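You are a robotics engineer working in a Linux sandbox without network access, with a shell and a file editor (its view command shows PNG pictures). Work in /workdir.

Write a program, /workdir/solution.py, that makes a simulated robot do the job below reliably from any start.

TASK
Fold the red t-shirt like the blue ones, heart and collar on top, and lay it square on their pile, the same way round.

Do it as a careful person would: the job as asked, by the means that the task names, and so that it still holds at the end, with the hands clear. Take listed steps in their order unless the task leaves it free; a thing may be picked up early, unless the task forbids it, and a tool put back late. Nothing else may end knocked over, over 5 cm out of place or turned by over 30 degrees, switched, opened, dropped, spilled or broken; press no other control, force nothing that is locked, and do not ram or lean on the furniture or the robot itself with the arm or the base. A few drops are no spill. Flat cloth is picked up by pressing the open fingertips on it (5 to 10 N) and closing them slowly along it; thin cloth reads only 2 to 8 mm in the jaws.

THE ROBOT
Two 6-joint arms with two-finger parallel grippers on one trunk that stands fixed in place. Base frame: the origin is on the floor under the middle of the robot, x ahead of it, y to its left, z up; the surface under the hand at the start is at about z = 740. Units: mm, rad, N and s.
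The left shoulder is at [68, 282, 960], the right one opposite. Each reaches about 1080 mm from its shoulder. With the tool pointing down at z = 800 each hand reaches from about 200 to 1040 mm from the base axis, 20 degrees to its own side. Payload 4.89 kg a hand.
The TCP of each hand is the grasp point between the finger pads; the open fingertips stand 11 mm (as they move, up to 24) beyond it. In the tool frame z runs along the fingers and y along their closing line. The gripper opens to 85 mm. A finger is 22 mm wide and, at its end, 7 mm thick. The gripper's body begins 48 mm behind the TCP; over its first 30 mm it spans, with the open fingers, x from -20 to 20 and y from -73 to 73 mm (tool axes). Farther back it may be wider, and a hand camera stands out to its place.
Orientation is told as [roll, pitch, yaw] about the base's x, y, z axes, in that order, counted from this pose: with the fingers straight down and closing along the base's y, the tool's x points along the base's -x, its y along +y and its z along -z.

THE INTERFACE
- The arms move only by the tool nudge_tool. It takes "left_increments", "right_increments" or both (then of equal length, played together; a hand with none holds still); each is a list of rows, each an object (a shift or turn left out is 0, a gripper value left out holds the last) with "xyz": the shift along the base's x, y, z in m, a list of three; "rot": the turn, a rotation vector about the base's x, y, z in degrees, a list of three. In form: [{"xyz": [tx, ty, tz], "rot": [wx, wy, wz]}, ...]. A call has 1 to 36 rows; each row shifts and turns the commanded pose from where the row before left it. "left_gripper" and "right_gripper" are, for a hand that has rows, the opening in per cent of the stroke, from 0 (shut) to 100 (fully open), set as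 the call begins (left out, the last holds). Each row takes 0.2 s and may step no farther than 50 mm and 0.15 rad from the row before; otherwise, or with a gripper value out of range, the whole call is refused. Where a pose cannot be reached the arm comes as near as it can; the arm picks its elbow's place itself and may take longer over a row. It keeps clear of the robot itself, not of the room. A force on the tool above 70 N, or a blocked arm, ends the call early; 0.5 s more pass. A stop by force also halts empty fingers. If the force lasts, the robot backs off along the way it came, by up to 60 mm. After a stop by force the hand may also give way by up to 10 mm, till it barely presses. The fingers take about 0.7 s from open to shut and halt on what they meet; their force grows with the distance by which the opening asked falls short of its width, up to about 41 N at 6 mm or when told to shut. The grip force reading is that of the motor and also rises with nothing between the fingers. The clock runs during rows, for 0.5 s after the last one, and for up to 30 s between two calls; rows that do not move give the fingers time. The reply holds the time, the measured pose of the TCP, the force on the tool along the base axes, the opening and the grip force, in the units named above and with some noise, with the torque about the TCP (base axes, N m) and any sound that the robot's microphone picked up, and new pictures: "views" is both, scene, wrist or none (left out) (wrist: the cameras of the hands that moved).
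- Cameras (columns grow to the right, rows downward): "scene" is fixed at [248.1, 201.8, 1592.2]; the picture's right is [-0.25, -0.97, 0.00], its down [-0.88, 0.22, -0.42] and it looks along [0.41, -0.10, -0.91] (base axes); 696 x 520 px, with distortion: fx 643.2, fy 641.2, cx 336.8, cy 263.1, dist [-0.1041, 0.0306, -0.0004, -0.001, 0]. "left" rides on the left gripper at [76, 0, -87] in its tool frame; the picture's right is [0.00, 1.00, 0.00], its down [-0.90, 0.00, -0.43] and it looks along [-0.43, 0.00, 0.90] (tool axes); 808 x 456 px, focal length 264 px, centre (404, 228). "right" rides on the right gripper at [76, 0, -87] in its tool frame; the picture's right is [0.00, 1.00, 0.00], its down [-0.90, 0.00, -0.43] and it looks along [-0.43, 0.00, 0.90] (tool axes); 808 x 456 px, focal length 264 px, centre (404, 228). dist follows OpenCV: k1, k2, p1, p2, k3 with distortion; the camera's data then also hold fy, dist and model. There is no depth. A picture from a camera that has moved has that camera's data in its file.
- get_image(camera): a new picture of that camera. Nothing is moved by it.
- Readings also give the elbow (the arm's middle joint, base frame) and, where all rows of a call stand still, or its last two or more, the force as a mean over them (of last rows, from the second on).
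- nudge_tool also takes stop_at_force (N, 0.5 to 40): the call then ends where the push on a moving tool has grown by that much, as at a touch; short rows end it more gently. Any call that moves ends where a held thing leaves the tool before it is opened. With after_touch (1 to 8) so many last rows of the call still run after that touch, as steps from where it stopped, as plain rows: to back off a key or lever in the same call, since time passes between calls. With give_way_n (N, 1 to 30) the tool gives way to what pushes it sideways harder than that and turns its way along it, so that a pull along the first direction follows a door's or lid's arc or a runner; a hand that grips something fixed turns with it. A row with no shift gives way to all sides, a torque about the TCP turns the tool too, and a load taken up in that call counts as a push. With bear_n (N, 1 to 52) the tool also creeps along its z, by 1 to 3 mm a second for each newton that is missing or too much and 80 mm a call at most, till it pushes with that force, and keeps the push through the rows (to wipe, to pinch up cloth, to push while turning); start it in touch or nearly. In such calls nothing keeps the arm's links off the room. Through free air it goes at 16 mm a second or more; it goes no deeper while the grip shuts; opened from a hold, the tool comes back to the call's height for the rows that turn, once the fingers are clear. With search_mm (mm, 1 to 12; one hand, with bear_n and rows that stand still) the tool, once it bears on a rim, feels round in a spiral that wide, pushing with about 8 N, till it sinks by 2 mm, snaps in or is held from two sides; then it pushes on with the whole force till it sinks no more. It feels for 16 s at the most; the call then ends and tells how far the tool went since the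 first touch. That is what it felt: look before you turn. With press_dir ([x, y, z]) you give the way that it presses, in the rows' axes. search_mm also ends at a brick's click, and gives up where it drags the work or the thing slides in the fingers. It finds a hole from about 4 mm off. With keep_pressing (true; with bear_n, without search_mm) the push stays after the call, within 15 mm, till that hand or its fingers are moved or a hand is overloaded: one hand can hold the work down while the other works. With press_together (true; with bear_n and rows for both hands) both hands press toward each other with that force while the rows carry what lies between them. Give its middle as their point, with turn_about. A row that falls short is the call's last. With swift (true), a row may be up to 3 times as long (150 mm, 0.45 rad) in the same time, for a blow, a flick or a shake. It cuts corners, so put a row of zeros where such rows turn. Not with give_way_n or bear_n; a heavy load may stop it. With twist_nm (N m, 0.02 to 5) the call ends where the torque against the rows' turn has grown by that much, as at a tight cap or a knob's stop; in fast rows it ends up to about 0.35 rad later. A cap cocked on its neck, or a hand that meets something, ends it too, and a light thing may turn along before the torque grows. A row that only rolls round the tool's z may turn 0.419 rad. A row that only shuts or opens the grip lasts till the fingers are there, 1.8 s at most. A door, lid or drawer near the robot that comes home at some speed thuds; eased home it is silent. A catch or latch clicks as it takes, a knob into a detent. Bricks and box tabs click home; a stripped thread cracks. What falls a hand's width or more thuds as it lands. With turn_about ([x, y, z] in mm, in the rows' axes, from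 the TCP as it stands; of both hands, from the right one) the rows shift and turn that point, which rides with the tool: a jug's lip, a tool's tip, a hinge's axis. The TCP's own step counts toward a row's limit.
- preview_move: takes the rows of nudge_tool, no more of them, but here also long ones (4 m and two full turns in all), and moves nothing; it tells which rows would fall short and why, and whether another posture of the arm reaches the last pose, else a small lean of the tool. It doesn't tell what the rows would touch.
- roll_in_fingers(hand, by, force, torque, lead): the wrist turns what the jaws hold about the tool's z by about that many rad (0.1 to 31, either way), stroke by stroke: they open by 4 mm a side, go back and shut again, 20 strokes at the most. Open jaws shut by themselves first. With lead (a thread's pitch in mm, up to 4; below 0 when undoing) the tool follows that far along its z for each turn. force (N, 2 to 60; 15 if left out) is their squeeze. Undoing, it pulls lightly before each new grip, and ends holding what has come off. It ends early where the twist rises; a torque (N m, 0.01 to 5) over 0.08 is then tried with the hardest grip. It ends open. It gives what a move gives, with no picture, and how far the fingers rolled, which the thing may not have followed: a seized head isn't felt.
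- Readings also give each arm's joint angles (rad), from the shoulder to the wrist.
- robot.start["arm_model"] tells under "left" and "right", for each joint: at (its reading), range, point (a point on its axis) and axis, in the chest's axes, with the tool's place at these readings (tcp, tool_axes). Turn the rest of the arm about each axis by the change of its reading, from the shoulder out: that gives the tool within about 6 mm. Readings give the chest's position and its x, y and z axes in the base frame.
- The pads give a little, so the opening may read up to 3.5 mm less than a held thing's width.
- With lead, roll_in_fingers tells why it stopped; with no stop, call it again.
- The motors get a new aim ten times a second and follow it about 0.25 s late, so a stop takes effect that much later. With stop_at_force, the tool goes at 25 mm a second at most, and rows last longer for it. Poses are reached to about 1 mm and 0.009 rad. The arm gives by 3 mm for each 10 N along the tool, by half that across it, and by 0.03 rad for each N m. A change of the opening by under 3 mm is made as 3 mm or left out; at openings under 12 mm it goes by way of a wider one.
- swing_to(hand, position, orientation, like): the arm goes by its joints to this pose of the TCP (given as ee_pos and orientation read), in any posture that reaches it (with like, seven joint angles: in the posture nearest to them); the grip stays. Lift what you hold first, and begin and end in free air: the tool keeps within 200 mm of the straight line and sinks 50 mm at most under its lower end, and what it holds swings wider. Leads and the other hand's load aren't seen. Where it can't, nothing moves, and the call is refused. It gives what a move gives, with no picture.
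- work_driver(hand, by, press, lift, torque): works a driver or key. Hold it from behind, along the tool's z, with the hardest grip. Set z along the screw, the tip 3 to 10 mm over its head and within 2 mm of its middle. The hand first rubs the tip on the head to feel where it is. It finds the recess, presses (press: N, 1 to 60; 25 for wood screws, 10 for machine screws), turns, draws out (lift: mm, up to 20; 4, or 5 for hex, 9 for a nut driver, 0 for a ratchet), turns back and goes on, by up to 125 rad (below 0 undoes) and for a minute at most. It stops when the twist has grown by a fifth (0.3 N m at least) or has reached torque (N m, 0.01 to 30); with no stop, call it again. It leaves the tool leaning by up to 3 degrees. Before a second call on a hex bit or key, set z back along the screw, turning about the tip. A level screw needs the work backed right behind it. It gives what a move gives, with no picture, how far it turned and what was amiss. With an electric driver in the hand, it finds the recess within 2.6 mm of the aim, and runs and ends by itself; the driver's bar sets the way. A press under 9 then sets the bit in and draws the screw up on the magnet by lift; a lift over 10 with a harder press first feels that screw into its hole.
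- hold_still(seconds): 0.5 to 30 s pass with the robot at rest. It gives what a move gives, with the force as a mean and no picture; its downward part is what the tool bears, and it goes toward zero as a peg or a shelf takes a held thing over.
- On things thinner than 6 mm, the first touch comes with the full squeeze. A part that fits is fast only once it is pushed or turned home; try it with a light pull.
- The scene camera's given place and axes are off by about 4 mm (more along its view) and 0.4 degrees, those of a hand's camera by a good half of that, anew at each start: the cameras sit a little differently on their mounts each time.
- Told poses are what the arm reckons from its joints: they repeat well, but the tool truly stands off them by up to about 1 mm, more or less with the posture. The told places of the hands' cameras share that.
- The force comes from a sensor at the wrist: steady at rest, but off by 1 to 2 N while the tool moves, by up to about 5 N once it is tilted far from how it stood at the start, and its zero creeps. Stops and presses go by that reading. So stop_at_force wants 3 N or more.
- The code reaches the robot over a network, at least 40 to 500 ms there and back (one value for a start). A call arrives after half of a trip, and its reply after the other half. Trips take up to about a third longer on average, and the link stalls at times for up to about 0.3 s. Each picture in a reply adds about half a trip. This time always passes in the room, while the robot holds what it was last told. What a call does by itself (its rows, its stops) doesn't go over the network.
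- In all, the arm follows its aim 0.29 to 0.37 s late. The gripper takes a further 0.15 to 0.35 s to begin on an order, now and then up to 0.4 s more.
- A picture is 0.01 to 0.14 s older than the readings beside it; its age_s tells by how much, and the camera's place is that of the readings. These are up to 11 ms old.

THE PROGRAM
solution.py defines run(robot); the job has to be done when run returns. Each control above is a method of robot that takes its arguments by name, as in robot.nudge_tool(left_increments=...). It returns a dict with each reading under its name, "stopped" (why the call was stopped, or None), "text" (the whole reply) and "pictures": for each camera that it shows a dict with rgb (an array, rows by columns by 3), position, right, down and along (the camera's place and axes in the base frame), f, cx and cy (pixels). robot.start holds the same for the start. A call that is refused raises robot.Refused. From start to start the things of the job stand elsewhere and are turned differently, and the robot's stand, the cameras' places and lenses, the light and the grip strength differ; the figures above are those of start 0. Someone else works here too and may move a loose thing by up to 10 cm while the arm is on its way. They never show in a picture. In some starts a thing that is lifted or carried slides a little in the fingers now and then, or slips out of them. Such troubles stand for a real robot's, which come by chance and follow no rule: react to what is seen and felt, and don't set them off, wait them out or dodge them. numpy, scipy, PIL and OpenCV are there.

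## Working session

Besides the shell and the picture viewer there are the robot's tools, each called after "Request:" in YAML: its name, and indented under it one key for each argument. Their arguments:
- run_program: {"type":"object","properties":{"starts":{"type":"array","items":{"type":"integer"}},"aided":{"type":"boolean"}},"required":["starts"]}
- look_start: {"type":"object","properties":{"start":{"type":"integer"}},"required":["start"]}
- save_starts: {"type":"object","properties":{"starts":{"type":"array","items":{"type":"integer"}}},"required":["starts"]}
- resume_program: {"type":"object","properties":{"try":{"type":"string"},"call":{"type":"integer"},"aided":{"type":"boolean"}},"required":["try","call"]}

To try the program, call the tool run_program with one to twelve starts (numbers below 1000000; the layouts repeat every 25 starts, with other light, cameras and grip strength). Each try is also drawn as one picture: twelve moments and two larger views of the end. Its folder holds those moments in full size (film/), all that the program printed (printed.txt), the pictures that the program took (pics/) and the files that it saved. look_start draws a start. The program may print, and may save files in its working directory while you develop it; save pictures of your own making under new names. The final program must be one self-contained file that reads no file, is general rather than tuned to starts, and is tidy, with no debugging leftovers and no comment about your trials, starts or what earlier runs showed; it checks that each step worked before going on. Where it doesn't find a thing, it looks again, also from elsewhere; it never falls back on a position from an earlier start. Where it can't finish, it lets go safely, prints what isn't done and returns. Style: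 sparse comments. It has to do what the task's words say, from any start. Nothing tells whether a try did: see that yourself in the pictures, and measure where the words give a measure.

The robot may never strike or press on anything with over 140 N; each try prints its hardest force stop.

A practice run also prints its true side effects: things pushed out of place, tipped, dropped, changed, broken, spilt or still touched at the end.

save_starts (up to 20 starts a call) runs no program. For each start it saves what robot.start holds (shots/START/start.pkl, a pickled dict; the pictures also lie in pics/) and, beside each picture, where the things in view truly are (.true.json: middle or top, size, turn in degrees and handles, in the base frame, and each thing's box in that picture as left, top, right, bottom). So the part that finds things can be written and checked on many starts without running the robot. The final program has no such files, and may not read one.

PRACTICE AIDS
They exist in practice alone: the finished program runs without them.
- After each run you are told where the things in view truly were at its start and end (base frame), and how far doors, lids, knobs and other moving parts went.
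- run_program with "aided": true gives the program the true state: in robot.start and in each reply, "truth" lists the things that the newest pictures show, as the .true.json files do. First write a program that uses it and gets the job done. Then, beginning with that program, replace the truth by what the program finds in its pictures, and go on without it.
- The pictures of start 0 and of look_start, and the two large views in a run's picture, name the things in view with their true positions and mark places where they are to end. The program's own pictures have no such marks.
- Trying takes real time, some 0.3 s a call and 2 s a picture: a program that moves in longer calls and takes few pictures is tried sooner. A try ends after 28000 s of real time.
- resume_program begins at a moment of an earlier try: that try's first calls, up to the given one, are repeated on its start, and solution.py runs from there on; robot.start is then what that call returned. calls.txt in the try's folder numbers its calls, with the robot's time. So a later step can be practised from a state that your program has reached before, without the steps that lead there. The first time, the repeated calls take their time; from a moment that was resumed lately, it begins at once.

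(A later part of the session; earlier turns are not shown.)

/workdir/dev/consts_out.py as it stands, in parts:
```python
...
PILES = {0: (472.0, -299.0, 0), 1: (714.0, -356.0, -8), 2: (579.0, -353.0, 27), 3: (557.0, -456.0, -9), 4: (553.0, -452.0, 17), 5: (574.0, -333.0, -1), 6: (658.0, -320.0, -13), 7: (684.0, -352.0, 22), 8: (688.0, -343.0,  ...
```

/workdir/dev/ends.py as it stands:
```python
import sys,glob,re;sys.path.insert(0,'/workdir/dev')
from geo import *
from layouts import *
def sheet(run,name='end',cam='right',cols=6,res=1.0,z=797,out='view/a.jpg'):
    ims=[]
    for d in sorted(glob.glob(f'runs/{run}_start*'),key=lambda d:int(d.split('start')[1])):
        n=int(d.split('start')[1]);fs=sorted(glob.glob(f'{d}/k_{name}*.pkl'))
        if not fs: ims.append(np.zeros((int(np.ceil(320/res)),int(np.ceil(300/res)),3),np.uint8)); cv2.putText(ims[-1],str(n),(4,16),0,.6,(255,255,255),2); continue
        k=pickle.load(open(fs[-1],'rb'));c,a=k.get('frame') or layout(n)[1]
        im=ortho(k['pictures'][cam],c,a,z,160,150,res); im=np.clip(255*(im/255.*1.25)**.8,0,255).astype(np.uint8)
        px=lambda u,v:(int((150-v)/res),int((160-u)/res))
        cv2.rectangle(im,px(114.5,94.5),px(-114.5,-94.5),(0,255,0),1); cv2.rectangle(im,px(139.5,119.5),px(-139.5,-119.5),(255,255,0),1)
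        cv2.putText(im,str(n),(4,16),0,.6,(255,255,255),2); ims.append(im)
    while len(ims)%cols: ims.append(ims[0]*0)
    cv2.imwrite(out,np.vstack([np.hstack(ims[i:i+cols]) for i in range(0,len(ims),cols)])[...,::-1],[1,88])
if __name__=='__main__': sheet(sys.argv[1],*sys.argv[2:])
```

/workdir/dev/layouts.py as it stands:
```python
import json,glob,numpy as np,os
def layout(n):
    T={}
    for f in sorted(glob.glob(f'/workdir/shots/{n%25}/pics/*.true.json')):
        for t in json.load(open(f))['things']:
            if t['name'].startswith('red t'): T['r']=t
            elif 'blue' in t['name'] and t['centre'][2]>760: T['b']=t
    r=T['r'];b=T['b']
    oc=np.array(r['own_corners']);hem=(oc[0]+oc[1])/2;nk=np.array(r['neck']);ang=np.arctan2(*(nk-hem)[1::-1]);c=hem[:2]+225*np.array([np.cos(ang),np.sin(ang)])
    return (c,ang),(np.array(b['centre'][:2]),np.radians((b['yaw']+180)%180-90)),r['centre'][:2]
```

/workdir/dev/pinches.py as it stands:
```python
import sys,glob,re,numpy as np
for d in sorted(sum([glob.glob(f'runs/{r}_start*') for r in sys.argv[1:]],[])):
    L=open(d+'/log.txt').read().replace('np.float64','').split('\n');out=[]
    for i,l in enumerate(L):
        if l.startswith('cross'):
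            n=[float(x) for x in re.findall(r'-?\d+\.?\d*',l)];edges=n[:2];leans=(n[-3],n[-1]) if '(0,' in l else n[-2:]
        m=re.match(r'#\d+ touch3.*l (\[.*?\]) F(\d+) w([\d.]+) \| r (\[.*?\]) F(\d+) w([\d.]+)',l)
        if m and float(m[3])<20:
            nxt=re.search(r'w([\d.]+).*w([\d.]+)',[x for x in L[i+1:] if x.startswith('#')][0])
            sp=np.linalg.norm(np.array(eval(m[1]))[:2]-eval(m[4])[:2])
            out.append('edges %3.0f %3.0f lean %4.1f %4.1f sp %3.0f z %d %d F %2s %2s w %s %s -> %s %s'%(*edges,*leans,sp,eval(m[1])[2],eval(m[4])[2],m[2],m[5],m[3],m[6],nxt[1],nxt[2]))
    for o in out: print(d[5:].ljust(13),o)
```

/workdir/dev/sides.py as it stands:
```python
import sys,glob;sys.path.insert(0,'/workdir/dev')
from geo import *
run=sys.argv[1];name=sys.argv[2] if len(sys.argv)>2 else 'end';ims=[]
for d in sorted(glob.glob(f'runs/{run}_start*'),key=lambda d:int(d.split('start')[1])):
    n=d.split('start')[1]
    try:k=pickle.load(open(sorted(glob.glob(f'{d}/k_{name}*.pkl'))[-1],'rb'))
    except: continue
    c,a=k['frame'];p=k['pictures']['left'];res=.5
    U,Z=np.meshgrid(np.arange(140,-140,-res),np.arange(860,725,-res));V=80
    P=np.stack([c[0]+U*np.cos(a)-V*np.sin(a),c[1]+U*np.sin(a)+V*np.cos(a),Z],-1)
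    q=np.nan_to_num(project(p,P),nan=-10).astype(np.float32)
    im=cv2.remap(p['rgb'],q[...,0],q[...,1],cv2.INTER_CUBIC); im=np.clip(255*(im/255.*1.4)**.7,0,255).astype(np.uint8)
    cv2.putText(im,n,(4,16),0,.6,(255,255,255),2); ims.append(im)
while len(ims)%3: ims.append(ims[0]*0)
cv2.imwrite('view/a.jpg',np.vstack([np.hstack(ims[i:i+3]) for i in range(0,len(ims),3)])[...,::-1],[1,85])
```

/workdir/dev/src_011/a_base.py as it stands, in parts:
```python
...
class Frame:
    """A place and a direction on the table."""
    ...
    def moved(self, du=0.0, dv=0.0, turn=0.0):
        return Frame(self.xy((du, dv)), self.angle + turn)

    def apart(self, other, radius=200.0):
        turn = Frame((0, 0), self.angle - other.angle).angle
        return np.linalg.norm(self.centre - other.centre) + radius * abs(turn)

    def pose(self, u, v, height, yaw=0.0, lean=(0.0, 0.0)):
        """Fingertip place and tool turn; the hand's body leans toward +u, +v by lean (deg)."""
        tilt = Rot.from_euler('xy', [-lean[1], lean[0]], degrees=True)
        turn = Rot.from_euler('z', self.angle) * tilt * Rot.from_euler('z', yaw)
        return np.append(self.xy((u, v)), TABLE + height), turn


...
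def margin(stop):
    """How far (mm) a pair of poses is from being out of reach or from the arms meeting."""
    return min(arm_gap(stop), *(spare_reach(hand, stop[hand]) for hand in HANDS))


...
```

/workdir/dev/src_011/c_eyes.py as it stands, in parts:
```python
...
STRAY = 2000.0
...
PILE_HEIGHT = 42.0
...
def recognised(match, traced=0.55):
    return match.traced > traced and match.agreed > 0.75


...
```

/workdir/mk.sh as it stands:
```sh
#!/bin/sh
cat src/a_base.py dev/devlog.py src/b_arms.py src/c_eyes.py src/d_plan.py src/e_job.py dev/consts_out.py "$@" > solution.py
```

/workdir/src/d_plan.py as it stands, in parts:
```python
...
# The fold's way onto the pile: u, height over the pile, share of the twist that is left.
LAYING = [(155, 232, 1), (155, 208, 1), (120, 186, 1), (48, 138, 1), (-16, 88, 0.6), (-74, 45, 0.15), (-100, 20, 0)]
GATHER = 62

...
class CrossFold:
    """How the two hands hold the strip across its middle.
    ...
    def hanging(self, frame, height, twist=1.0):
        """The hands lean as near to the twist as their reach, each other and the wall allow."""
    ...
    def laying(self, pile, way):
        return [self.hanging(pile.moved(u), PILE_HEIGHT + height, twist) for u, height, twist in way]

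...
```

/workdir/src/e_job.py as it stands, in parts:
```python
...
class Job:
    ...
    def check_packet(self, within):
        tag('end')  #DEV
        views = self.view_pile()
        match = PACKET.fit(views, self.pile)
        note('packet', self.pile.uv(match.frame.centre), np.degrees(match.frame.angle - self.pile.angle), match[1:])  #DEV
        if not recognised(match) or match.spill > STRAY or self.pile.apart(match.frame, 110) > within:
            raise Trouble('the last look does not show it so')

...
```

View /workdir/view/b.jpg

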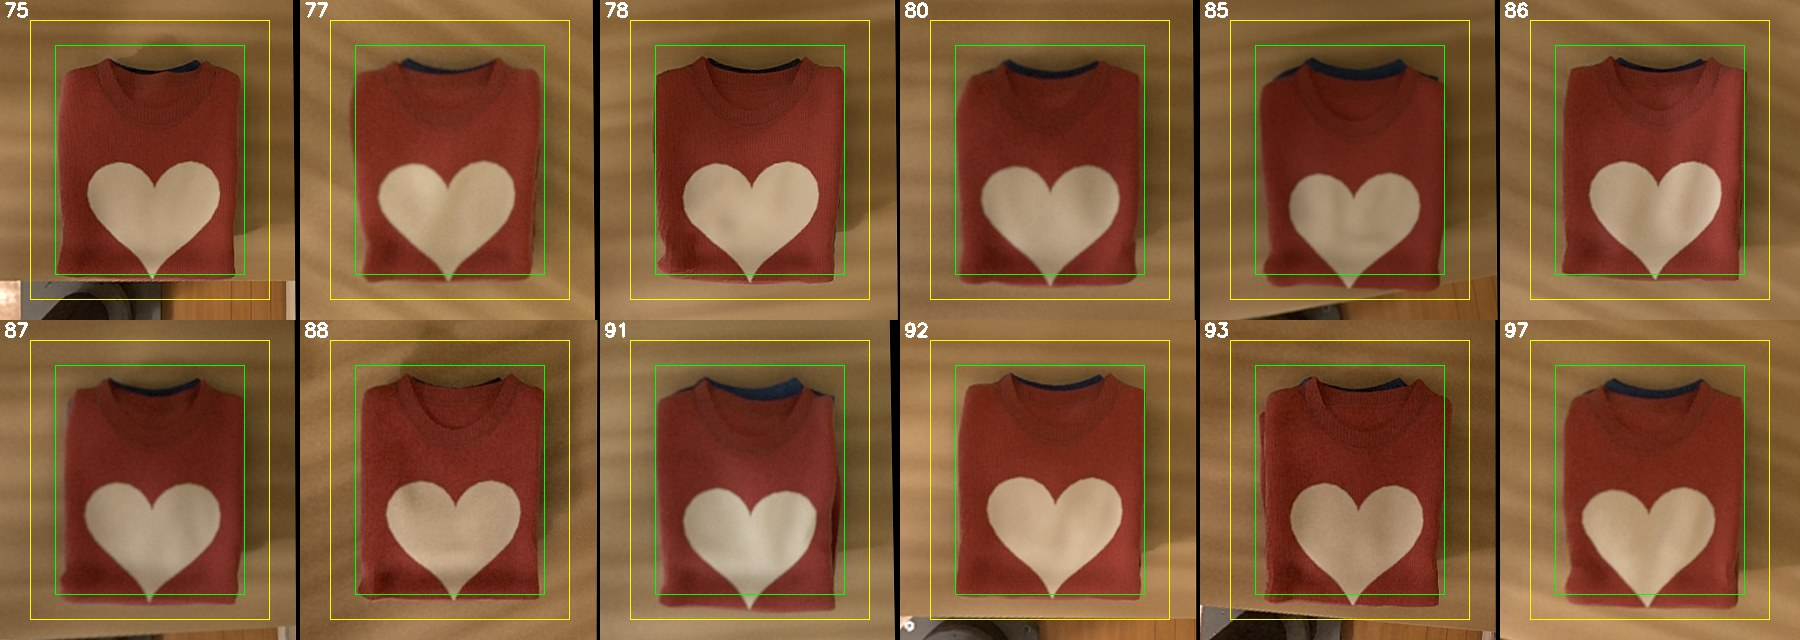

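View /workdir/view/a.jpg

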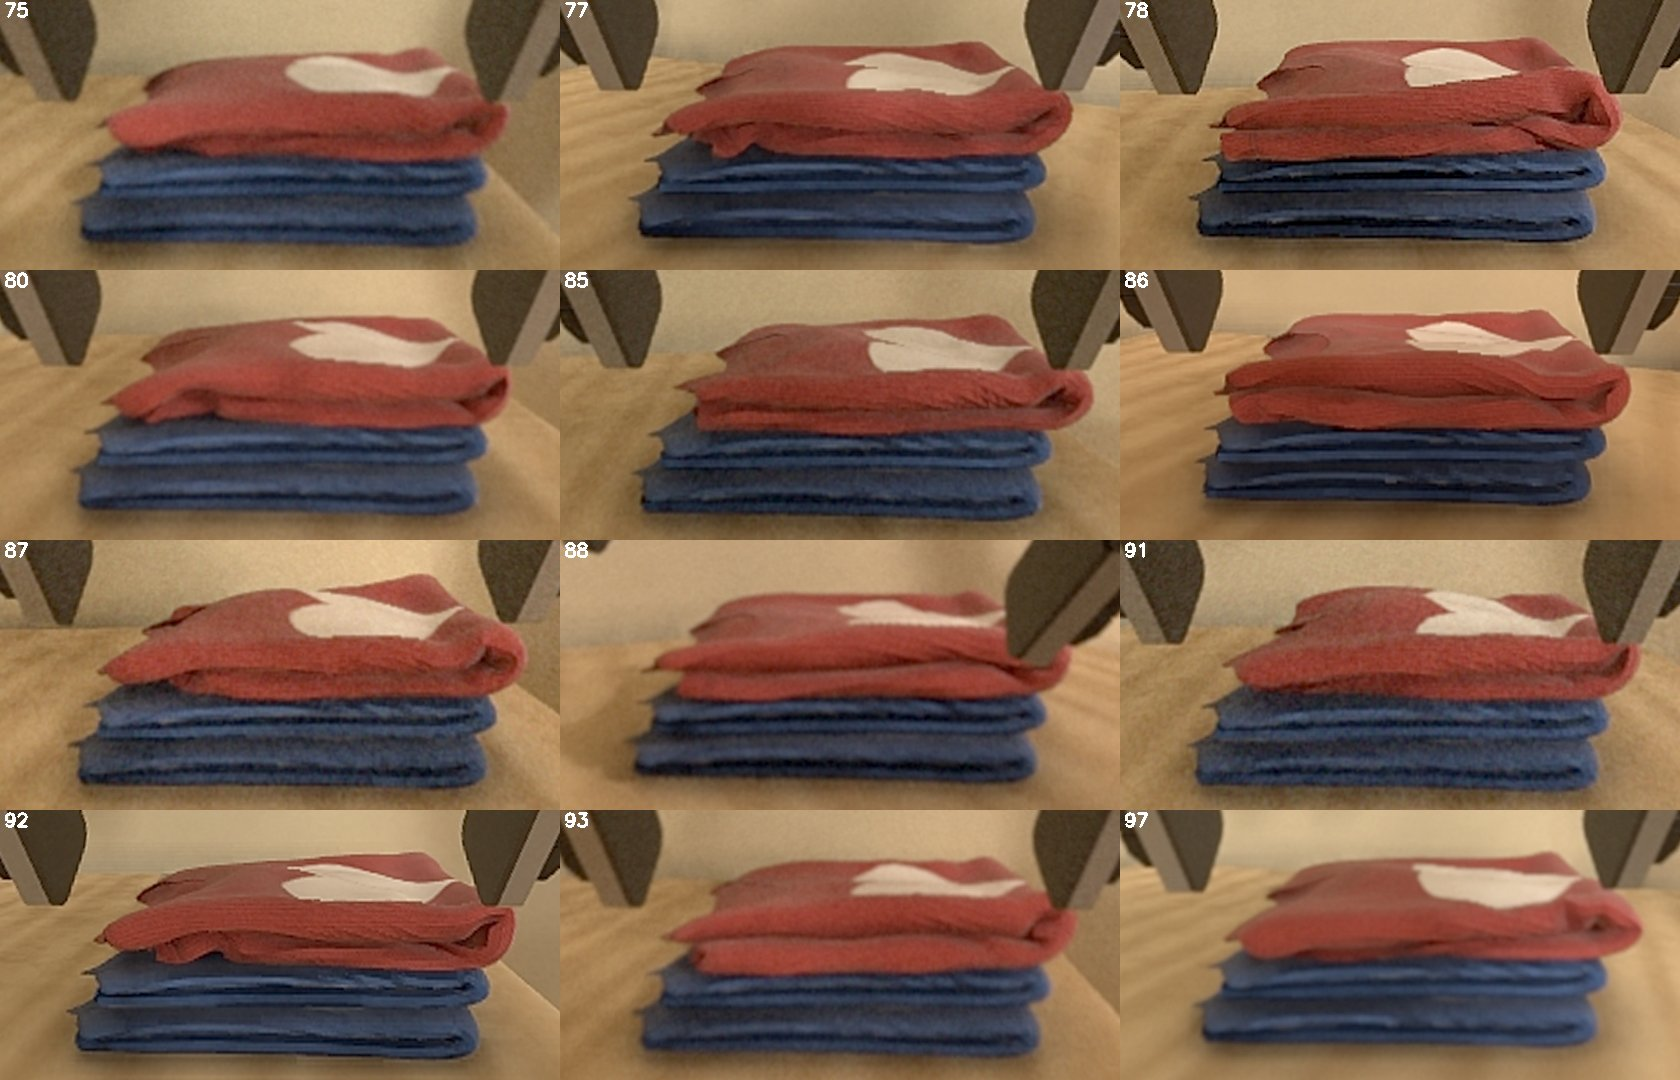

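```bash
cd /workdir && cp -r src dev/src_012 && cat dev/fake.py | head -80; cat > dev/t11.py <<'EOF'
import sys,numpy as np
src=''.join(open('src/'+f).read() for f in ('a_base.py','b_arms.py','d_plan.py'))+open('dev/consts_out.py').read()
exec(src); PILE_HEIGHT=42.0
def leans(frame,pose,hand):
    back=pose[1].apply([0,0,1]); b=back[:2]@frame.axes.T
    return np.degrees(np.arctan2(b,back[2])).round().astype(int).tolist()
for k in range(25):
    P=Frame(PILES[k][:2],np.radians(PILES[k][2]))
    f=CrossFold(Frame((650,80),0),{'left':88,'right':-84},P.centre[1]-190)
    out=[]
    for u in (155,172,185):
        s=f.hanging(P.moved(u),42+232)
        out.append('%d: m%4.0f L%s R%s'%(u,margin(s),leans(P,s['left'],'left'),leans(P,s['right'],'right')))
    print(k,PILES[k],' | '.join(out))
EOF
python dev/t11.py; grep -E "push" runs/012_start86/log.txt runs/012_start88/log.txt | cut -c1-150
```

```text
"""Kinematic dry run: perception is replaced by bookkeeping."""
import sys,pickle,json,glob,numpy as np,os,io,contextlib,time
sys.path.insert(0,'/workdir/dev')
from layouts import layout
from scipy.spatial.transform import Rotation as Rot
import importlib.util
os.chdir('/tmp')
spec=importlib.util.spec_from_file_location('sol','/workdir/solution.py');S=importlib.util.module_from_spec(spec);spec.loader.exec_module(S)
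class Fake:
    def __init__(s,n):
        s.start=pickle.load(open(f'/workdir/shots/{n}/start.pkl','rb'));s.st=dict(s.start);s.worst={};s.miny=(0,);s.q6=0;s.low=(999,)
    def nudge_tool(s,**k):
        n=max(len(k.get(h+'_increments',[])) for h in S.HANDS);assert 1<=n<=36
        for i in range(n):
            for h in S.HANDS:
                if h+'_increments' not in k: continue
                r=k[h+'_increments'][i];d=np.array(r.get('xyz',[0,0,0]))*1000;w=np.radians(r.get('rot',[0,0,0]))
                assert np.linalg.norm(d)<=50 and np.linalg.norm(w)<=.15,(d,w)
                s.st[h+'_ee_pos']=(np.array(s.st[h+'_ee_pos'])+d).tolist();s.st[h+'_orientation']=(Rot.from_rotvec(w)*Rot.from_euler('xyz',s.st[h+'_orientation'])).as_euler('xyz').tolist()
                if h+'_gripper' in k: s.st[h+'_grip_width']=max(6,k[h+'_gripper']*.85)
            a=S.Arms(s);a.state=s.st;p=a.poses();m=(round(S.arm_gap(p)),*[round(S.spare_reach(h,p[h])) for h in S.HANDS])
            if min(m)<min(s.worst.get(S.TAG[0],(-3,))): s.worst[S.TAG[0]]=m
            y=S.skeleton('right',p['right'])[1][2:,1].min()
            if y<s.miny[0]: s.miny=(round(y),S.TAG[0])
            for h in S.HANDS:
                sk=S.skeleton(h,p[h])[1];e=sk[3]-sk[4];ax=p[h][1].apply([0,1,0]);ax2=p[h][1].apply([-1,0,0]);off=sk[5]-sk[4]
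                q=np.degrees(np.arctan2(off@ax,-off@ax2))
                if abs(q)>abs(s.q6): s.q6=round(q)
                z=(p[h][0]+p[h][1].apply([-100,0,100]))[2]-740
                if z<s.low[0]: s.low=(round(z),S.TAG[0])
        s.st['t']+=.2*n+.5
        return {**s.st,'stopped':None,'text':'','pictures':s.start['pictures']}
S.keep=lambda *a,**k:None
def dry(n,F=None,P=None,quiet=False):
    f=Fake(n);f.Refused=KeyError;W={'shirt':F or S.Frame(*layout(n)[0]),'pile':P or S.Frame(*layout(n)[1]),'shape':S.FLAT};y0=W['pile'].centre[1]
    def find(self,views,frame=None):
        if self in (S.PILE,S.PACKET): return S.Match(W['pile'],1,1,0)
        return S.Match(W['shirt'],1,1,0) if self is W['shape'] else S.Match(W['shirt'],.3,.3,50000)
    S.Shape.find=find;S.Shape.fit=find;S.strip_edges=lambda v,F:{'left':89,'right':-87};S.View=lambda p:p;S.Arms.push=lambda s,h:7
    class J(JOB):
        def fold_side(self,shape,shirt):
            W['shirt']=JOB.fold_side(self,shape,shirt);W['shape']=S.HALF if shape is S.FLAT else S.STRIP;return W['shirt']
        def push_pile(self,shift,*a):
            JOB.push_pile(self,shift,*a);W['pile']=W['pile'].moved(*shift)
    S.Job=J;S.LOG=io.StringIO();o=io.StringIO();t=time.time()
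    if hasattr(S,'VARIANTS') and 'V' in os.environ:
        V=S.VARIANTS.get(n,{});S.INSET.update(zip(S.HANDS,V.get('i',I0)));S.TWIST.update(zip(S.HANDS,V.get('t',T0)))
    with contextlib.redirect_stdout(o): getattr(S,'real_run',S.run)(f)
    L=[l for l in S.LOG.getvalue().split('\n') if l.startswith(('cross','shift'))]
    msg='' if o.getvalue().startswith('The shirt is f') else o.getvalue()
    if not quiet or msg or f.worst: print(n,W['shirt'],W['pile'],f.worst,'wall',f.miny[0]-round(y0),f.miny[1],'q6',f.q6,'cam',f.low,'T',round(f.st['t']),'cpu',round(time.time()-t),*[l.split('}',1)[-1].replace('np.float64','').replace("'",'') for l in L if l!='shift [0.0, 0.0]'],msg)
    return o.getvalue(),S.LOG.getvalue()
JOB=S.Job;I0=list(S.INSET.values());T0=list(S.TWIST.values())
if __name__=='__main__':
    for n in map(int,sys.argv[1:] or range(25)): dry(n)
0 (472.0, -299.0, 0) 155: m  66 L[0, 40] R[0, 0] | 172: m  66 L[0, 40] R[0, 0] | 185: m  66 L[0, 40] R[0, 0]
1 (714.0, -356.0, -8) 155: m  -8 L[-60, 54] R[0, 0] | 172: m -23 L[-60, 54] R[0, 0] | 185: m -34 L[-60, 54] R[0, 0]
2 (579.0, -353.0, 27) 155: m  66 L[0, 40] R[0, 0] | 172: m  66 L[0, 40] R[0, 0] | 185: m  66 L[0, 40] R[0, 0]
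3 (557.0, -456.0, -9) 155: m   3 L[-40, 48] R[0, 0] | 172: m   3 L[-50, 53] R[0, 0] | 185: m  -1 L[-60, 54] R[0, 0]
4 (553.0, -452.0, 17) 155: m  28 L[0, 40] R[0, 0] | 172: m  21 L[0, 40] R[0, 0] | 185: m  15 L[0, 40] R[0, 0]
5 (574.0, -333.0, -1) 155: m  18 L[0, 40] R[0, 0] | 172: m   5 L[0, 40] R[0, 0] | 185: m   8 L[-5, 40] R[0, 0]
6 (658.0, -320.0, -13) 155: m   7 L[-35, 46] R[0, 0] | 172: m   2 L[-40, 48] R[-5, 0] | 185: m   7 L[-50, 53] R[0, 2]
7 (684.0, -352.0, 22) 155: m  19 L[0, 40] R[0, 0] | 172: m  11 L[0, 40] R[0, 0] | 185: m   4 L[0, 40] R[0, 0]
8 (688.0, -343.0, 12) 155: m   1 L[-10, 40] R[0, 0] | 172: m   0 L[-15, 41] R[0, 0] | 185: m   2 L[-20, 42] R[0, 0]
9 (679.0, -471.0, 25) 155: m   2 L[-20, 52] R[0, 0] | 172: m   0 L[-35, 53] R[0, 0] | 185: m   1 L[-35, 55] R[0, 0]
10 (540.0, -465.0, -10) 155: m   4 L[-40, 48] R[0, 0] | 172: m   4 L[-50, 53] R[0, 0] | 185: m  -1 L[-60, 54] R[0, 0]
11 (645.0, -564.0, 18) 155: m -46 L[-35, 65] R[0, 0] | 172: m -53 L[-35, 65] R[0, 0] | 185: m -58 L[-40, 64] R[0, 0]
12 (507.0, -355.0, -3) 155: m  45 L[0, 40] R[0, 0] | 172: m  32 L[0, 40] R[0, 0] | 185: m  22 L[0, 40] R[0, 0]
13 (718.0, -439.0, -28) 155: m-109 L[-65, 37] R[-5, 0] | 172: m-125 L[-65, 37] R[-10, 0] | 185: m-137 L[-65, 37] R[-15, 0]
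14 (681.0, -330.0, 30) 155: m  61 L[0, 40] R[0, 0] | 172: m  46 L[0, 40] R[0, 0] | 185: m  35 L[0, 40] R[0, 0]
15 (562.0, -406.0, -23) 155: m   4 L[-45, 50] R[0, 0] | 172: m   2 L[-55, 56] R[-5, 0] | 185: m  -1 L[-60, 49] R[-10, 0]
16 (577.0, -437.0, -5) 155: m   8 L[-35, 46] R[0, 0] | 172: m   4 L[-40, 48] R[0, 0] | 185: m   1 L[-45, 50] R[0, 0]
17 (593.0, -377.0, 0) 155: m   5 L[-10, 40] R[0, 0] | 172: m   4 L[-15, 41] R[0, 0] | 185: m   6 L[-20, 42] R[0, 0]
18 (490.0, -332.0, 5) 155: m  66 L[0, 40] R[0, 0] | 172: m  66 L[0, 40] R[0, 0] | 185: m  66 L[0, 40] R[0, 0]
19 (655.0, -389.0, 33) 155: m  58 L[0, 40] R[0, 0] | 172: m  54 L[0, 40] R[0, 0] | 185: m  50 L[0, 40] R[0, 0]
20 (659.0, -402.0, 33) 155: m  47 L[0, 40] R[0, 0] | 172: m  42 L[0, 40] R[0, 0] | 185: m  39 L[0, 40] R[0, 0]
21 (627.0, -393.0, 19) 155: m  25 L[0, 40] R[0, 0] | 172: m  16 L[0, 40] R[0, 0] | 185: m  10 L[0, 40] R[0, 0]
22 (556.0, -442.0, 16) 155: m  29 L[0, 40] R[0, 0] | 172: m  22 L[0, 40] R[0, 0] | 185: m  15 L[0, 40] R[0, 0]
23 (678.0, -422.0, 34) 155: m  23 L[0, 40] R[0, 0] | 172: m  19 L[0, 40] R[0, 0] | 185: m  16 L[0, 40] R[0, 0]
24 (706.0, -418.0, -24) 155: m -79 L[-65, 37] R[-5, 0] | 172: m -95 L[-65, 37] R[-10, 0] | 185: m-107 L[-65, 37] R[-15, 0]
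runs/012_start86/log.txt:#27 push t=77.2/969  | l [560, 260, 1004] F1 w59.5 | r [688, -685, 894] F1 w59.5
runs/012_start86/log.txt:#28 push t=79.4/972  | l [560, 260, 1005] F1 w59.5 | r [687, -685, 765] F0 w59.5
runs/012_start86/log.txt:#29 push t=82.6/977  | l [560, 260, 1005] F1 w59.5 | r [662, -607, 766] F1 w59.5
runs/012_start86/log.txt:#30 push t=84.8/980  | l [560, 260, 1004] F1 w59.5 | r [669, -631, 893] F1 w59.5
runs/012_start86/log.txt:#50 push t=134.8/1466  | l [560, 260, 1004] F1 w59.5 | r [575, -384, 893] F2 w60.0
runs/012_start86/log.txt:#51 push t=137.0/1468  | l [560, 260, 1004] F1 w59.5 | r [575, -382, 764] F2 w60.0
runs/012_start86/log.txt:#52 push t=140.2/1482  | l [560, 260, 1004] F1 w59.5 | r [605, -459, 763] F1 w60.0
runs/012_start86/log.txt:#53 push t=142.3/1485  | l [560, 260, 1004] F1 w59.5 | r [596, -436, 893] F1 w60.0
runs/012_start88/log.txt:#27 push t=71.0/777  | l [559, 260, 1004] F1 w60.0 | r [850, -507, 894] F1 w59.2
runs/012_start88/log.txt:#28 push t=72.8/780  | l [559, 261, 1004] F1 w60.0 | r [850, -508, 765] F1 w59.2
runs/012_start88/log.txt:#29 push t=77.3/788  | l [560, 261, 1004] F1 w60.0 | r [714, -438, 764] F1 w59.2
runs/012_start88/log.txt:#30 push t=79.2/790  | l [560, 260, 1004] F1 w60.0 | r [737, -449, 894] F1 w59.2
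runs/012_start88/log.txt:#50 push t=124.1/1332  | l [560, 259, 1005] F1 w60.0 | r [460, -313, 893] F2 w59.2
runs/012_start88/log.txt:#51 push t=126.0/1333  | l [560, 259, 1005] F1 w60.0 | r [458, -313, 764] F1 w59.2
runs/012_start88/log.txt:#52 push t=130.7/1392  | l [560, 259, 1005] F1 w60.0 | r [595, -379, 764] F4 w60.0
runs/012_start88/log.txt:#53 push t=132.6/1397  | l [560, 259, 1005] F1 w60.0 | r [575, -366, 892] F2 w59.2
```

```bash
cd /workdir && python - <<'EOF'
import re
p='src/d_plan.py';s=open(p).read()
s=s.replace("LAYING = [(155, 232, 1), (155, 208, 1), (120, 186, 1), (48, 138, 1), (-16, 88, 0.6), (-74, 45, 0.15), (-100, 20, 0)]",
"LAYING = [(172, 232, 1), (172, 208, 1), (138, 186, 1), (63, 138, 1), (-7, 88, 0.6), (-66, 45, 0.15), (-92, 20, 0)]")
s=s.replace("GATHER = 62","GATHER = 63")
s=s.replace("self.hanging(pile.moved(u), PILE_HEIGHT + height, twist)","self.hanging(pile.moved(u, 2), PILE_HEIGHT + height, twist)")
open(p,'w').write(s)
p='src/e_job.py';s=open(p).read()
s=s.replace("if not recognised(match) or match.spill > STRAY or self.pile.apart(match.frame, 110) > within:","if not recognised(match, 0.74) or match.spill > 400 or self.pile.apart(match.frame, 110) > within:")
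open(p,'w').write(s)
EOF
cat > dev/v13.py <<'EOF'
VARIANTS={4:{},6:{},7:dict(u=186),8:dict(u=186),9:{},14:dict(u=186),15:{},19:{},20:dict(u=186),21:dict(u=186),24:{},1:{}}
EOF
./mk.sh dev/e8.py dev/v13.py && timeout 550 python dev/fake.py 1 24 15 9 6 2>&1 | cut -c1-250
```

```text
1 (740, 206) at 27.4 deg (714, -356) at -8.0 deg {'lift': (-10, 33, 189)} wall -189 lay q6 -97 cam (61, 'push') T 100 cpu 1  {left: (13.5), right: (6.0)} shift [-30.0, 0.0] 
24 (658, 39) at 6.3 deg (706, -418) at -24.0 deg {} wall -159 push q6 87 cam (61, 'push') T 102 cpu 2  {left: (23.5), right: (16.0)} shift [-110.0, 0.0] 
15 (585, -21) at 9.7 deg (562, -406) at -23.0 deg {} wall -187 over q6 87 cam (65, 'touch3') T 74 cpu 1  {left: (23.5), right: (16.0)} 
9 (660, 64) at 4.1 deg (679, -471) at 25.0 deg {} wall -109 lay q6 -138 cam (65, 'touch3') T 75 cpu 1  {left: (23.5), right: (16.0)} 
6 (682, 101) at 7.0 deg (658, -320) at -13.0 deg {} wall -189 lay q6 87 cam (65, 'touch3') T 73 cpu 1  {left: (23.5), right: (16.0)} 
```

Request:
run_program:
  starts: [79,81,82,83,84,89,90,94,95,96,99,76]
  aided: true

```text
start 79: the program ran to its end; ended at 109 s after 45 calls; force stops 0; side effects: none; picture: runs/013_start79/film.png
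truly, at the start (base frame, mm): red t-shirt middle [647.0, 22.0, 742.0], its own corners (two of the hem, then the upper outer ends) [[368.0, 80.0, 742.0], [502.0, -224.0, 742.0], [853.0, -163.0, 743.0], [650.0, 299.0, 743.0]], the middle of its top edge [832.0, 103.0, 742.0], 100% lying open; folded blue t-shirt middle [553.0, -452.0, 771.0], turned -73.0 degrees; folded blue t-shirt middle [562.0, -441.0, 750.0], turned -76.0 degrees
truly, at the end (base frame, mm): red t-shirt middle [541.0, -450.0, 794.0], its own corners (two of the hem, then the upper outer ends) [[626.0, -370.0, 788.0], [654.0, -467.0, 789.0], [561.0, -384.0, 797.0], [597.0, -458.0, 791.0]], the middle of its top edge [644.0, -419.0, 787.0], 28% lying open; folded blue t-shirt middle [553.0, -452.0, 771.0], turned -73.0 degrees; folded blue t-shirt middle [562.0, -441.0, 750.0], turned -76.0 degrees
The shirt is folded and lies on the pile.
4 {} corners [[-110, 81], [-105, -79], [93, -87], [75, 112]] neck [97, 5] hem [[94, 57], [92, -44]] top 821.0 794.0

start 81: the program ran to its end; ended at 108 s after 45 calls; force stops 0; side effects: none; picture: runs/013_start81/film.png
truly, at the start (base frame, mm): red t-shirt middle [688.0, 82.0, 742.0], its own corners (two of the hem, then the upper outer ends) [[438.0, 219.0, 742.0], [479.0, -112.0, 742.0], [833.0, -155.0, 743.0], [771.0, 346.0, 743.0]], the middle of its top edge [889.0, 106.0, 742.0], 100% lying open; folded blue t-shirt middle [658.0, -320.0, 771.0], turned -103.0 degrees; folded blue t-shirt middle [668.0, -321.0, 750.0], turned -106.0 degrees
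truly, at the end (base frame, mm): red t-shirt middle [654.0, -314.0, 794.0], its own corners (two of the hem, then the upper outer ends) [[768.0, -298.0, 788.0], [742.0, -376.0, 792.0], [701.0, -265.0, 799.0], [711.0, -331.0, 788.0]], the middle of its top edge [759.0, -342.0, 790.0], 27% lying open; folded blue t-shirt middle [658.0, -320.0, 771.0], turned -103.0 degrees; folded blue t-shirt middle [668.0, -321.0, 750.0], turned -106.0 degrees
The shirt is folded and lies on the pile.
6 {} corners [[-108, -76], [96, -89], [95, 100], [-100, 87]] neck [103, 1] hem [[102, 46], [94, -36]] top 816.0 794.0

start 82: the program ran to its end; ended at 108 s after 45 calls; force stops 0; side effects: none; picture: runs/013_start82/film.png
truly, at the start (base frame, mm): red t-shirt middle [697.0, 113.0, 742.0], its own corners (two of the hem, then the upper outer ends) [[444.0, 244.0, 742.0], [492.0, -85.0, 742.0], [847.0, -120.0, 743.0], [774.0, 379.0, 743.0]], the middle of its top edge [898.0, 142.0, 742.0], 100% lying open; folded blue t-shirt middle [684.0, -352.0, 771.0], turned -68.0 degrees; folded blue t-shirt middle [692.0, -344.0, 750.0], turned -70.0 degrees; broken wheel middle [588.0, 830.0, 748.0], turned 90.0 degrees
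truly, at the end (base frame, mm): red t-shirt middle [671.0, -353.0, 795.0], its own corners (two of the hem, then the upper outer ends) [[751.0, -244.0, 789.0], [776.0, -343.0, 791.0], [674.0, -288.0, 796.0], [713.0, -346.0, 788.0]], the middle of its top edge [772.0, -317.0, 785.0], 27% lying open; folded blue t-shirt middle [684.0, -352.0, 771.0], turned -68.0 degrees; folded blue t-shirt middle [692.0, -344.0, 750.0], turned -70.0 degrees
The shirt is folded and lies on the pile.
7 {'u': 186} corners [[-109, 81], [-104, -89], [93, -86], [91, 101]] neck [95, -1] hem [[103, 75], [89, -26]] top 819.0 795.0

start 83: the program ran to its end; ended at 108 s after 45 calls; force stops 0; side effects: none; picture: runs/013_start83/film.png
truly, at the start (base frame, mm): red t-shirt middle [640.0, 96.0, 742.0], its own corners (two of the hem, then the upper outer ends) [[364.0, 169.0, 742.0], [483.0, -142.0, 742.0], [837.0, -99.0, 743.0], [657.0, 373.0, 743.0]], the middle of its top edge [829.0, 169.0, 742.0], 100% lying open; folded blue t-shirt middle [688.0, -343.0, 771.0], turned -78.0 degrees; folded blue t-shirt middle [698.0, -331.0, 750.0], turned -81.0 degrees
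truly, at the end (base frame, mm): red t-shirt middle [670.0, -342.0, 795.0], its own corners (two of the hem, then the upper outer ends) [[762.0, -281.0, 789.0], [767.0, -342.0, 789.0], [702.0, -280.0, 797.0], [710.0, -335.0, 789.0]], the middle of its top edge [778.0, -323.0, 783.0], 27% lying open; folded blue t-shirt middle [688.0, -343.0, 771.0], turned -78.0 degrees; folded blue t-shirt middle [698.0, -331.0, 750.0], turned -81.0 degrees
The shirt is folded and lies on the pile.
8 {'u': 186} corners [[-109, 88], [-114, -82], [87, -89], [83, 94]] neck [92, 1] hem [[85, 45], [77, -15]] top 820.0 795.0

start 84: the program ran to its end; ended at 121 s after 45 calls; force stops 0; side effects: none; picture: runs/013_start84/film.png
truly, at the start (base frame, mm): red t-shirt middle [666.0, -75.0, 742.0], its own corners (two of the hem, then the upper outer ends) [[424.0, 75.0, 742.0], [447.0, -258.0, 742.0], [798.0, -319.0, 743.0], [763.0, 184.0, 743.0]], the middle of its top edge [869.0, -61.0, 742.0], 100% lying open; folded blue t-shirt middle [680.0, -470.0, 771.0], turned -65.0 degrees; folded blue t-shirt middle [687.0, -464.0, 750.0], turned -68.0 degrees
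truly, at the end (base frame, mm): red t-shirt middle [668.0, -472.0, 796.0], its own corners (two of the hem, then the upper outer ends) [[741.0, -420.0, 793.0], [777.0, -469.0, 790.0], [686.0, -404.0, 805.0], [699.0, -425.0, 797.0]], the middle of its top edge [767.0, -425.0, 783.0], 27% lying open; folded blue t-shirt middle [680.0, -470.0, 771.0], turned -65.0 degrees; folded blue t-shirt middle [687.0, -464.0, 750.0], turned -68.0 degrees
The shirt is folded and lies on the pile.
9 {} corners [[-107, 90], [-105, -82], [91, -87], [92, 92]] neck [98, 4] hem [[76, 20], [88, -40]] top 818.0 796.0

start 89: the program ran to its end; ended at 104 s after 45 calls; force stops 0; side effects: none; picture: runs/013_start89/film.png
truly, at the start (base frame, mm): red t-shirt middle [667.0, 121.0, 742.0], its own corners (two of the hem, then the upper outer ends) [[408.0, 240.0, 742.0], [472.0, -87.0, 742.0], [828.0, -104.0, 743.0], [731.0, 391.0, 743.0]], the middle of its top edge [866.0, 160.0, 742.0], 100% lying open; folded blue t-shirt middle [681.0, -330.0, 771.0], turned -60.0 degrees; folded blue t-shirt middle [687.0, -325.0, 750.0], turned -62.0 degrees
truly, at the end (base frame, mm): red t-shirt middle [664.0, -333.0, 796.0], its own corners (two of the hem, then the upper outer ends) [[729.0, -276.0, 793.0], [761.0, -303.0, 791.0], [665.0, -268.0, 810.0], [709.0, -290.0, 798.0]], the middle of its top edge [763.0, -282.0, 783.0], 28% lying open; folded blue t-shirt middle [681.0, -330.0, 771.0], turned -60.0 degrees; folded blue t-shirt middle [687.0, -325.0, 750.0], turned -62.0 degrees
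The shirt is folded and lies on the pile.
14 {'u': 186} corners [[-110, 94], [-106, -85], [98, -78], [89, 94]] neck [95, 1] hem [[69, 23], [83, -17]] top 818.0 796.0

start 90: the program ran to its end; ended at 110 s after 45 calls; force stops 0; side effects: none; picture: runs/013_start90/film.png
truly, at the start (base frame, mm): red t-shirt middle [591.0, -20.0, 742.0], its own corners (two of the hem, then the upper outer ends) [[335.0, 105.0, 742.0], [391.0, -223.0, 742.0], [747.0, -249.0, 743.0], [661.0, 248.0, 743.0]], the middle of its top edge [791.0, 15.0, 742.0], 100% lying open; folded blue t-shirt middle [562.0, -406.0, 771.0], turned -113.0 degrees; folded blue t-shirt middle [571.0, -402.0, 750.0], turned -115.0 degrees
truly, at the end (base frame, mm): red t-shirt middle [554.0, -398.0, 794.0], its own corners (two of the hem, then the upper outer ends) [[675.0, -383.0, 789.0], [638.0, -488.0, 793.0], [607.0, -356.0, 797.0], [606.0, -407.0, 793.0]], the middle of its top edge [653.0, -443.0, 789.0], 28% lying open; folded blue t-shirt middle [562.0, -406.0, 771.0], turned -113.0 degrees; folded blue t-shirt middle [571.0, -402.0, 750.0], turned -115.0 degrees
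The shirt is folded and lies on the pile.
15 {} corners [[-100, -89], [95, -87], [87, 99], [-113, 81]] neck [98, 1] hem [[95, 65], [102, -46]] top 817.0 794.0

start 94: the program ran to its end; ended at 113 s after 45 calls; force stops 0; side effects: none; picture: runs/013_start94/film.png
truly, at the start (base frame, mm): red t-shirt middle [690.0, 20.0, 742.0], its own corners (two of the hem, then the upper outer ends) [[462.0, 191.0, 742.0], [455.0, -142.0, 742.0], [800.0, -235.0, 743.0], [810.0, 270.0, 743.0]], the middle of its top edge [893.0, 16.0, 742.0], 100% lying open; folded blue t-shirt middle [655.0, -389.0, 771.0], turned -57.0 degrees; folded blue t-shirt middle [660.0, -384.0, 750.0], turned -60.0 degrees
truly, at the end (base frame, mm): red t-shirt middle [641.0, -392.0, 796.0], its own corners (two of the hem, then the upper outer ends) [[709.0, -312.0, 791.0], [734.0, -372.0, 796.0], [651.0, -322.0, 801.0], [694.0, -392.0, 797.0]], the middle of its top edge [731.0, -330.0, 786.0], 27% lying open; folded blue t-shirt middle [655.0, -389.0, 771.0], turned -57.0 degrees; folded blue t-shirt middle [660.0, -384.0, 750.0], turned -60.0 degrees
The shirt is folded and lies on the pile.
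19 {} corners [[-116, 82], [-110, -79], [96, -76], [85, 98]] neck [96, 8] hem [[87, 35], [76, -29]] top 818.0 796.0

start 95: the program ran to its end; ended at 109 s after 45 calls; force stops 0; side effects: none; picture: runs/013_start95/film.png
truly, at the start (base frame, mm): red t-shirt middle [588.0, -11.0, 742.0], its own corners (two of the hem, then the upper outer ends) [[336.0, 122.0, 742.0], [382.0, -208.0, 742.0], [736.0, -245.0, 743.0], [667.0, 255.0, 743.0]], the middle of its top edge [789.0, 17.0, 742.0], 100% lying open; folded blue t-shirt middle [659.0, -402.0, 771.0], turned -57.0 degrees; folded blue t-shirt middle [664.0, -397.0, 750.0], turned -60.0 degrees
truly, at the end (base frame, mm): red t-shirt middle [648.0, -409.0, 795.0], its own corners (two of the hem, then the upper outer ends) [[714.0, -301.0, 790.0], [750.0, -372.0, 791.0], [646.0, -345.0, 795.0], [693.0, -401.0, 798.0]], the middle of its top edge [744.0, -358.0, 787.0], 27% lying open; folded blue t-shirt middle [659.0, -402.0, 771.0], turned -57.0 degrees; folded blue t-shirt middle [664.0, -397.0, 750.0], turned -60.0 degrees
The shirt is folded and lies on the pile.
20 {'u': 186} corners [[-107, 85], [-107, -88], [92, -86], [90, 96]] neck [95, -9] hem [[101, 55], [93, -24]] top 815.0 795.0

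start 96: the program ran to its end; ended at 109 s after 45 calls; force stops 0; side effects: none; picture: runs/013_start96/film.png
truly, at the start (base frame, mm): red t-shirt middle [685.0, 58.0, 742.0], its own corners (two of the hem, then the upper outer ends) [[419.0, 161.0, 742.0], [502.0, -161.0, 742.0], [859.0, -158.0, 743.0], [733.0, 330.0, 743.0]], the middle of its top edge [881.0, 108.0, 742.0], 100% lying open; folded blue t-shirt middle [627.0, -393.0, 771.0], turned -71.0 degrees; folded blue t-shirt middle [636.0, -383.0, 750.0], turned -73.0 degrees
truly, at the end (base frame, mm): red t-shirt middle [617.0, -395.0, 795.0], its own corners (two of the hem, then the upper outer ends) [[706.0, -301.0, 793.0], [715.0, -380.0, 792.0], [643.0, -330.0, 796.0], [658.0, -379.0, 796.0]], the middle of its top edge [722.0, -366.0, 787.0], 27% lying open; folded blue t-shirt middle [627.0, -393.0, 771.0], turned -71.0 degrees; folded blue t-shirt middle [636.0, -383.0, 750.0], turned -73.0 degrees
The shirt is folded and lies on the pile.
21 {'u': 186} corners [[-102, 78], [-106, -85], [92, -94], [94, 95]] neck [99, -5] hem [[105, 61], [87, -16]] top 820.0 795.0

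start 99: the program ran to its end; ended at 139 s after 57 calls; force stops 0; side effects: none; picture: runs/013_start99/film.png
truly, at the start (base frame, mm): red t-shirt middle [664.0, -20.0, 742.0], its own corners (two of the hem, then the upper outer ends) [[416.0, 120.0, 742.0], [452.0, -211.0, 742.0], [805.0, -259.0, 743.0], [751.0, 243.0, 743.0]], the middle of its top edge [866.0, 2.0, 742.0], 100% lying open; folded blue t-shirt middle [706.0, -418.0, 771.0], turned -114.0 degrees; folded blue t-shirt middle [715.0, -414.0, 750.0], turned -116.0 degrees
truly, at the end (base frame, mm): red t-shirt middle [687.0, -405.0, 796.0], its own corners (two of the hem, then the upper outer ends) [[812.0, -389.0, 787.0], [750.0, -446.0, 799.0], [745.0, -371.0, 799.0], [730.0, -416.0, 787.0]], the middle of its top edge [790.0, -450.0, 783.0], 28% lying open; folded blue t-shirt middle [695.0, -414.0, 771.0], turned -111.0 degrees; folded blue t-shirt middle [702.0, -410.0, 750.0], turned -114.0 degrees
The shirt is folded and lies on the pile.
24 {} corners [[-104, -83], [99, -86], [93, 99], [-101, 93]] neck [102, 0] hem [[100, 65], [63, -10]] top 819.0 796.0

start 76: the program ran to its end; ended at 147 s after 58 calls; force stops 0; side effects: none; picture: runs/013_start76/film.png
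truly, at the start (base frame, mm): red t-shirt middle [735.0, 93.0, 742.0], its own corners (two of the hem, then the upper outer ends) [[494.0, 246.0, 742.0], [514.0, -87.0, 742.0], [864.0, -152.0, 743.0], [835.0, 352.0, 743.0]], the middle of its top edge [938.0, 105.0, 742.0], 100% lying open; folded blue t-shirt middle [714.0, -356.0, 771.0], turned -98.0 degrees; folded blue t-shirt middle [724.0, -360.0, 750.0], turned -100.0 degrees
truly, at the end (base frame, mm): red t-shirt middle [693.0, -353.0, 795.0], its own corners (two of the hem, then the upper outer ends) [[812.0, -322.0, 794.0], [787.0, -416.0, 790.0], [731.0, -295.0, 796.0], [716.0, -394.0, 790.0]], the middle of its top edge [802.0, -365.0, 789.0], 28% lying open; folded blue t-shirt middle [702.0, -358.0, 771.0], turned -97.0 degrees; folded blue t-shirt middle [712.0, -362.0, 750.0], turned -99.0 degrees
The shirt is folded and lies on the pile.
1 {} corners [[-101, -84], [91, -93], [89, 98], [-99, 91]] neck [100, 5] hem [[105, 49], [91, -47]] top 817.0 795.0
```

```bash
cd /workdir && python dev/ends.py 013 final && cp view/a.jpg view/b.jpg && python dev/sides.py 013 final && python dev/pinches.py 013; grep -h -E "packet|pile check" runs/013_*/log.txt | paste - - | cut -c1-120
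```

```text
013_start76   edges  92 -86 lean 11.0  3.5 sp  93 z 769 768 F  9 10 w 6.5 6.5 -> 6.5 6.5
013_start79   edges  90 -88 lean 23.5 16.0 sp  95 z 769 769 F  9 13 w 6.5 6.5 -> 6.5 6.1
013_start81   edges  85 -84 lean 23.5 16.0 sp  89 z 770 770 F 12 17 w 6.4 6.7 -> 6.4 6.7
013_start82   edges  87 -94 lean 21.0 16.0 sp  97 z 770 770 F 11 13 w 6.8 6.8 -> 6.5 6.5
013_start83   edges  87 -85 lean 23.5 16.0 sp  91 z 769 769 F  9 14 w 7.6 6.8 -> 7.6 6.5
013_start84   edges  93 -84 lean 23.5 16.0 sp  94 z 770 769 F  9 13 w 7.2 6.0 -> 7.2 6.0
013_start89   edges  92 -85 lean 23.5 16.0 sp  92 z 771 769 F  9 12 w 7.5 7.5 -> 6.8 7.5
013_start90   edges  92 -86 lean 23.5 16.0 sp  93 z 769 770 F  8 14 w 6.4 6.7 -> 6.4 6.4
013_start94   edges  86 -87 lean 23.5 16.0 sp  93 z 770 769 F 10 15 w 7.3 6.3 -> 7.3 6.3
013_start95   edges  87 -91 lean 23.5 16.0 sp  93 z 768 769 F 10 12 w 6.5 7.2 -> 5.0 6.8
013_start96   edges  84 -85 lean 23.5 16.0 sp  90 z 770 769 F 12 17 w 6.4 6.7 -> 6.4 6.4
013_start99   edges  96 -84 lean 21.0 16.0 sp  98 z 770 769 F 10 14 w 6.5 7.1 -> 6.0 6.8
pile check 6.67 [0.89, 1.0, 0.0]	packet [-3.59, 0.92] -1.78 [0.93, 0.98, 0.0]
packet [-8.62, -0.75] -2.16 [0.94, 0.99, 0.0]	pile check 4.78 [0.78, 1.0, 0.0]
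packet [-4.7, 3.05] 0.14 [0.85, 1.0, 0.0]	pile check 4.33 [0.95, 1.0, 0.0]
packet [-0.62, 1.57] -1.44 [0.94, 1.0, 0.0]	pile check 4.56 [0.9, 1.0, 0.0]
packet [-5.53, 1.89] -1.58 [0.87, 1.0, 0.0]	pile check 4.39 [0.88, 1.0, 0.0]
packet [-8.65, 1.92] -0.49 [0.96, 0.99, 0.0]	pile check 6.52 [0.86, 1.0, 0.0]
packet [-3.79, 1.04] 1.53 [0.95, 1.0, 0.0]	pile check 9.08 [0.95, 1.0, 0.0]
packet [-7.41, 1.81] -0.16 [0.95, 1.0, 0.0]	pile check 4.86 [0.9, 1.0, 0.0]
packet [-5.02, 2.39] 0.01 [0.88, 0.98, 0.0]	pile check 5.05 [0.88, 1.0, 0.0]
packet [-6.92, 5.2] 1.74 [0.98, 1.0, 0.0]	pile check 4.46 [0.91, 1.0, 0.0]
packet [-4.89, -1.37] -0.96 [0.94, 0.8, 0.0]	pile check 5.8 [0.87, 1.0, 0.0]
packet [-4.03, -1.18] -1.7 [0.91, 1.0, 0.0]	pile check 6.01 [0.8, 1.0, 0.0]
packet [-6.87, -0.28] -1.48 [0.86, 0.98, 0.0]	packet [-9.36, -0.18] -0.96 [0.86, 0.98, 0.0]
```

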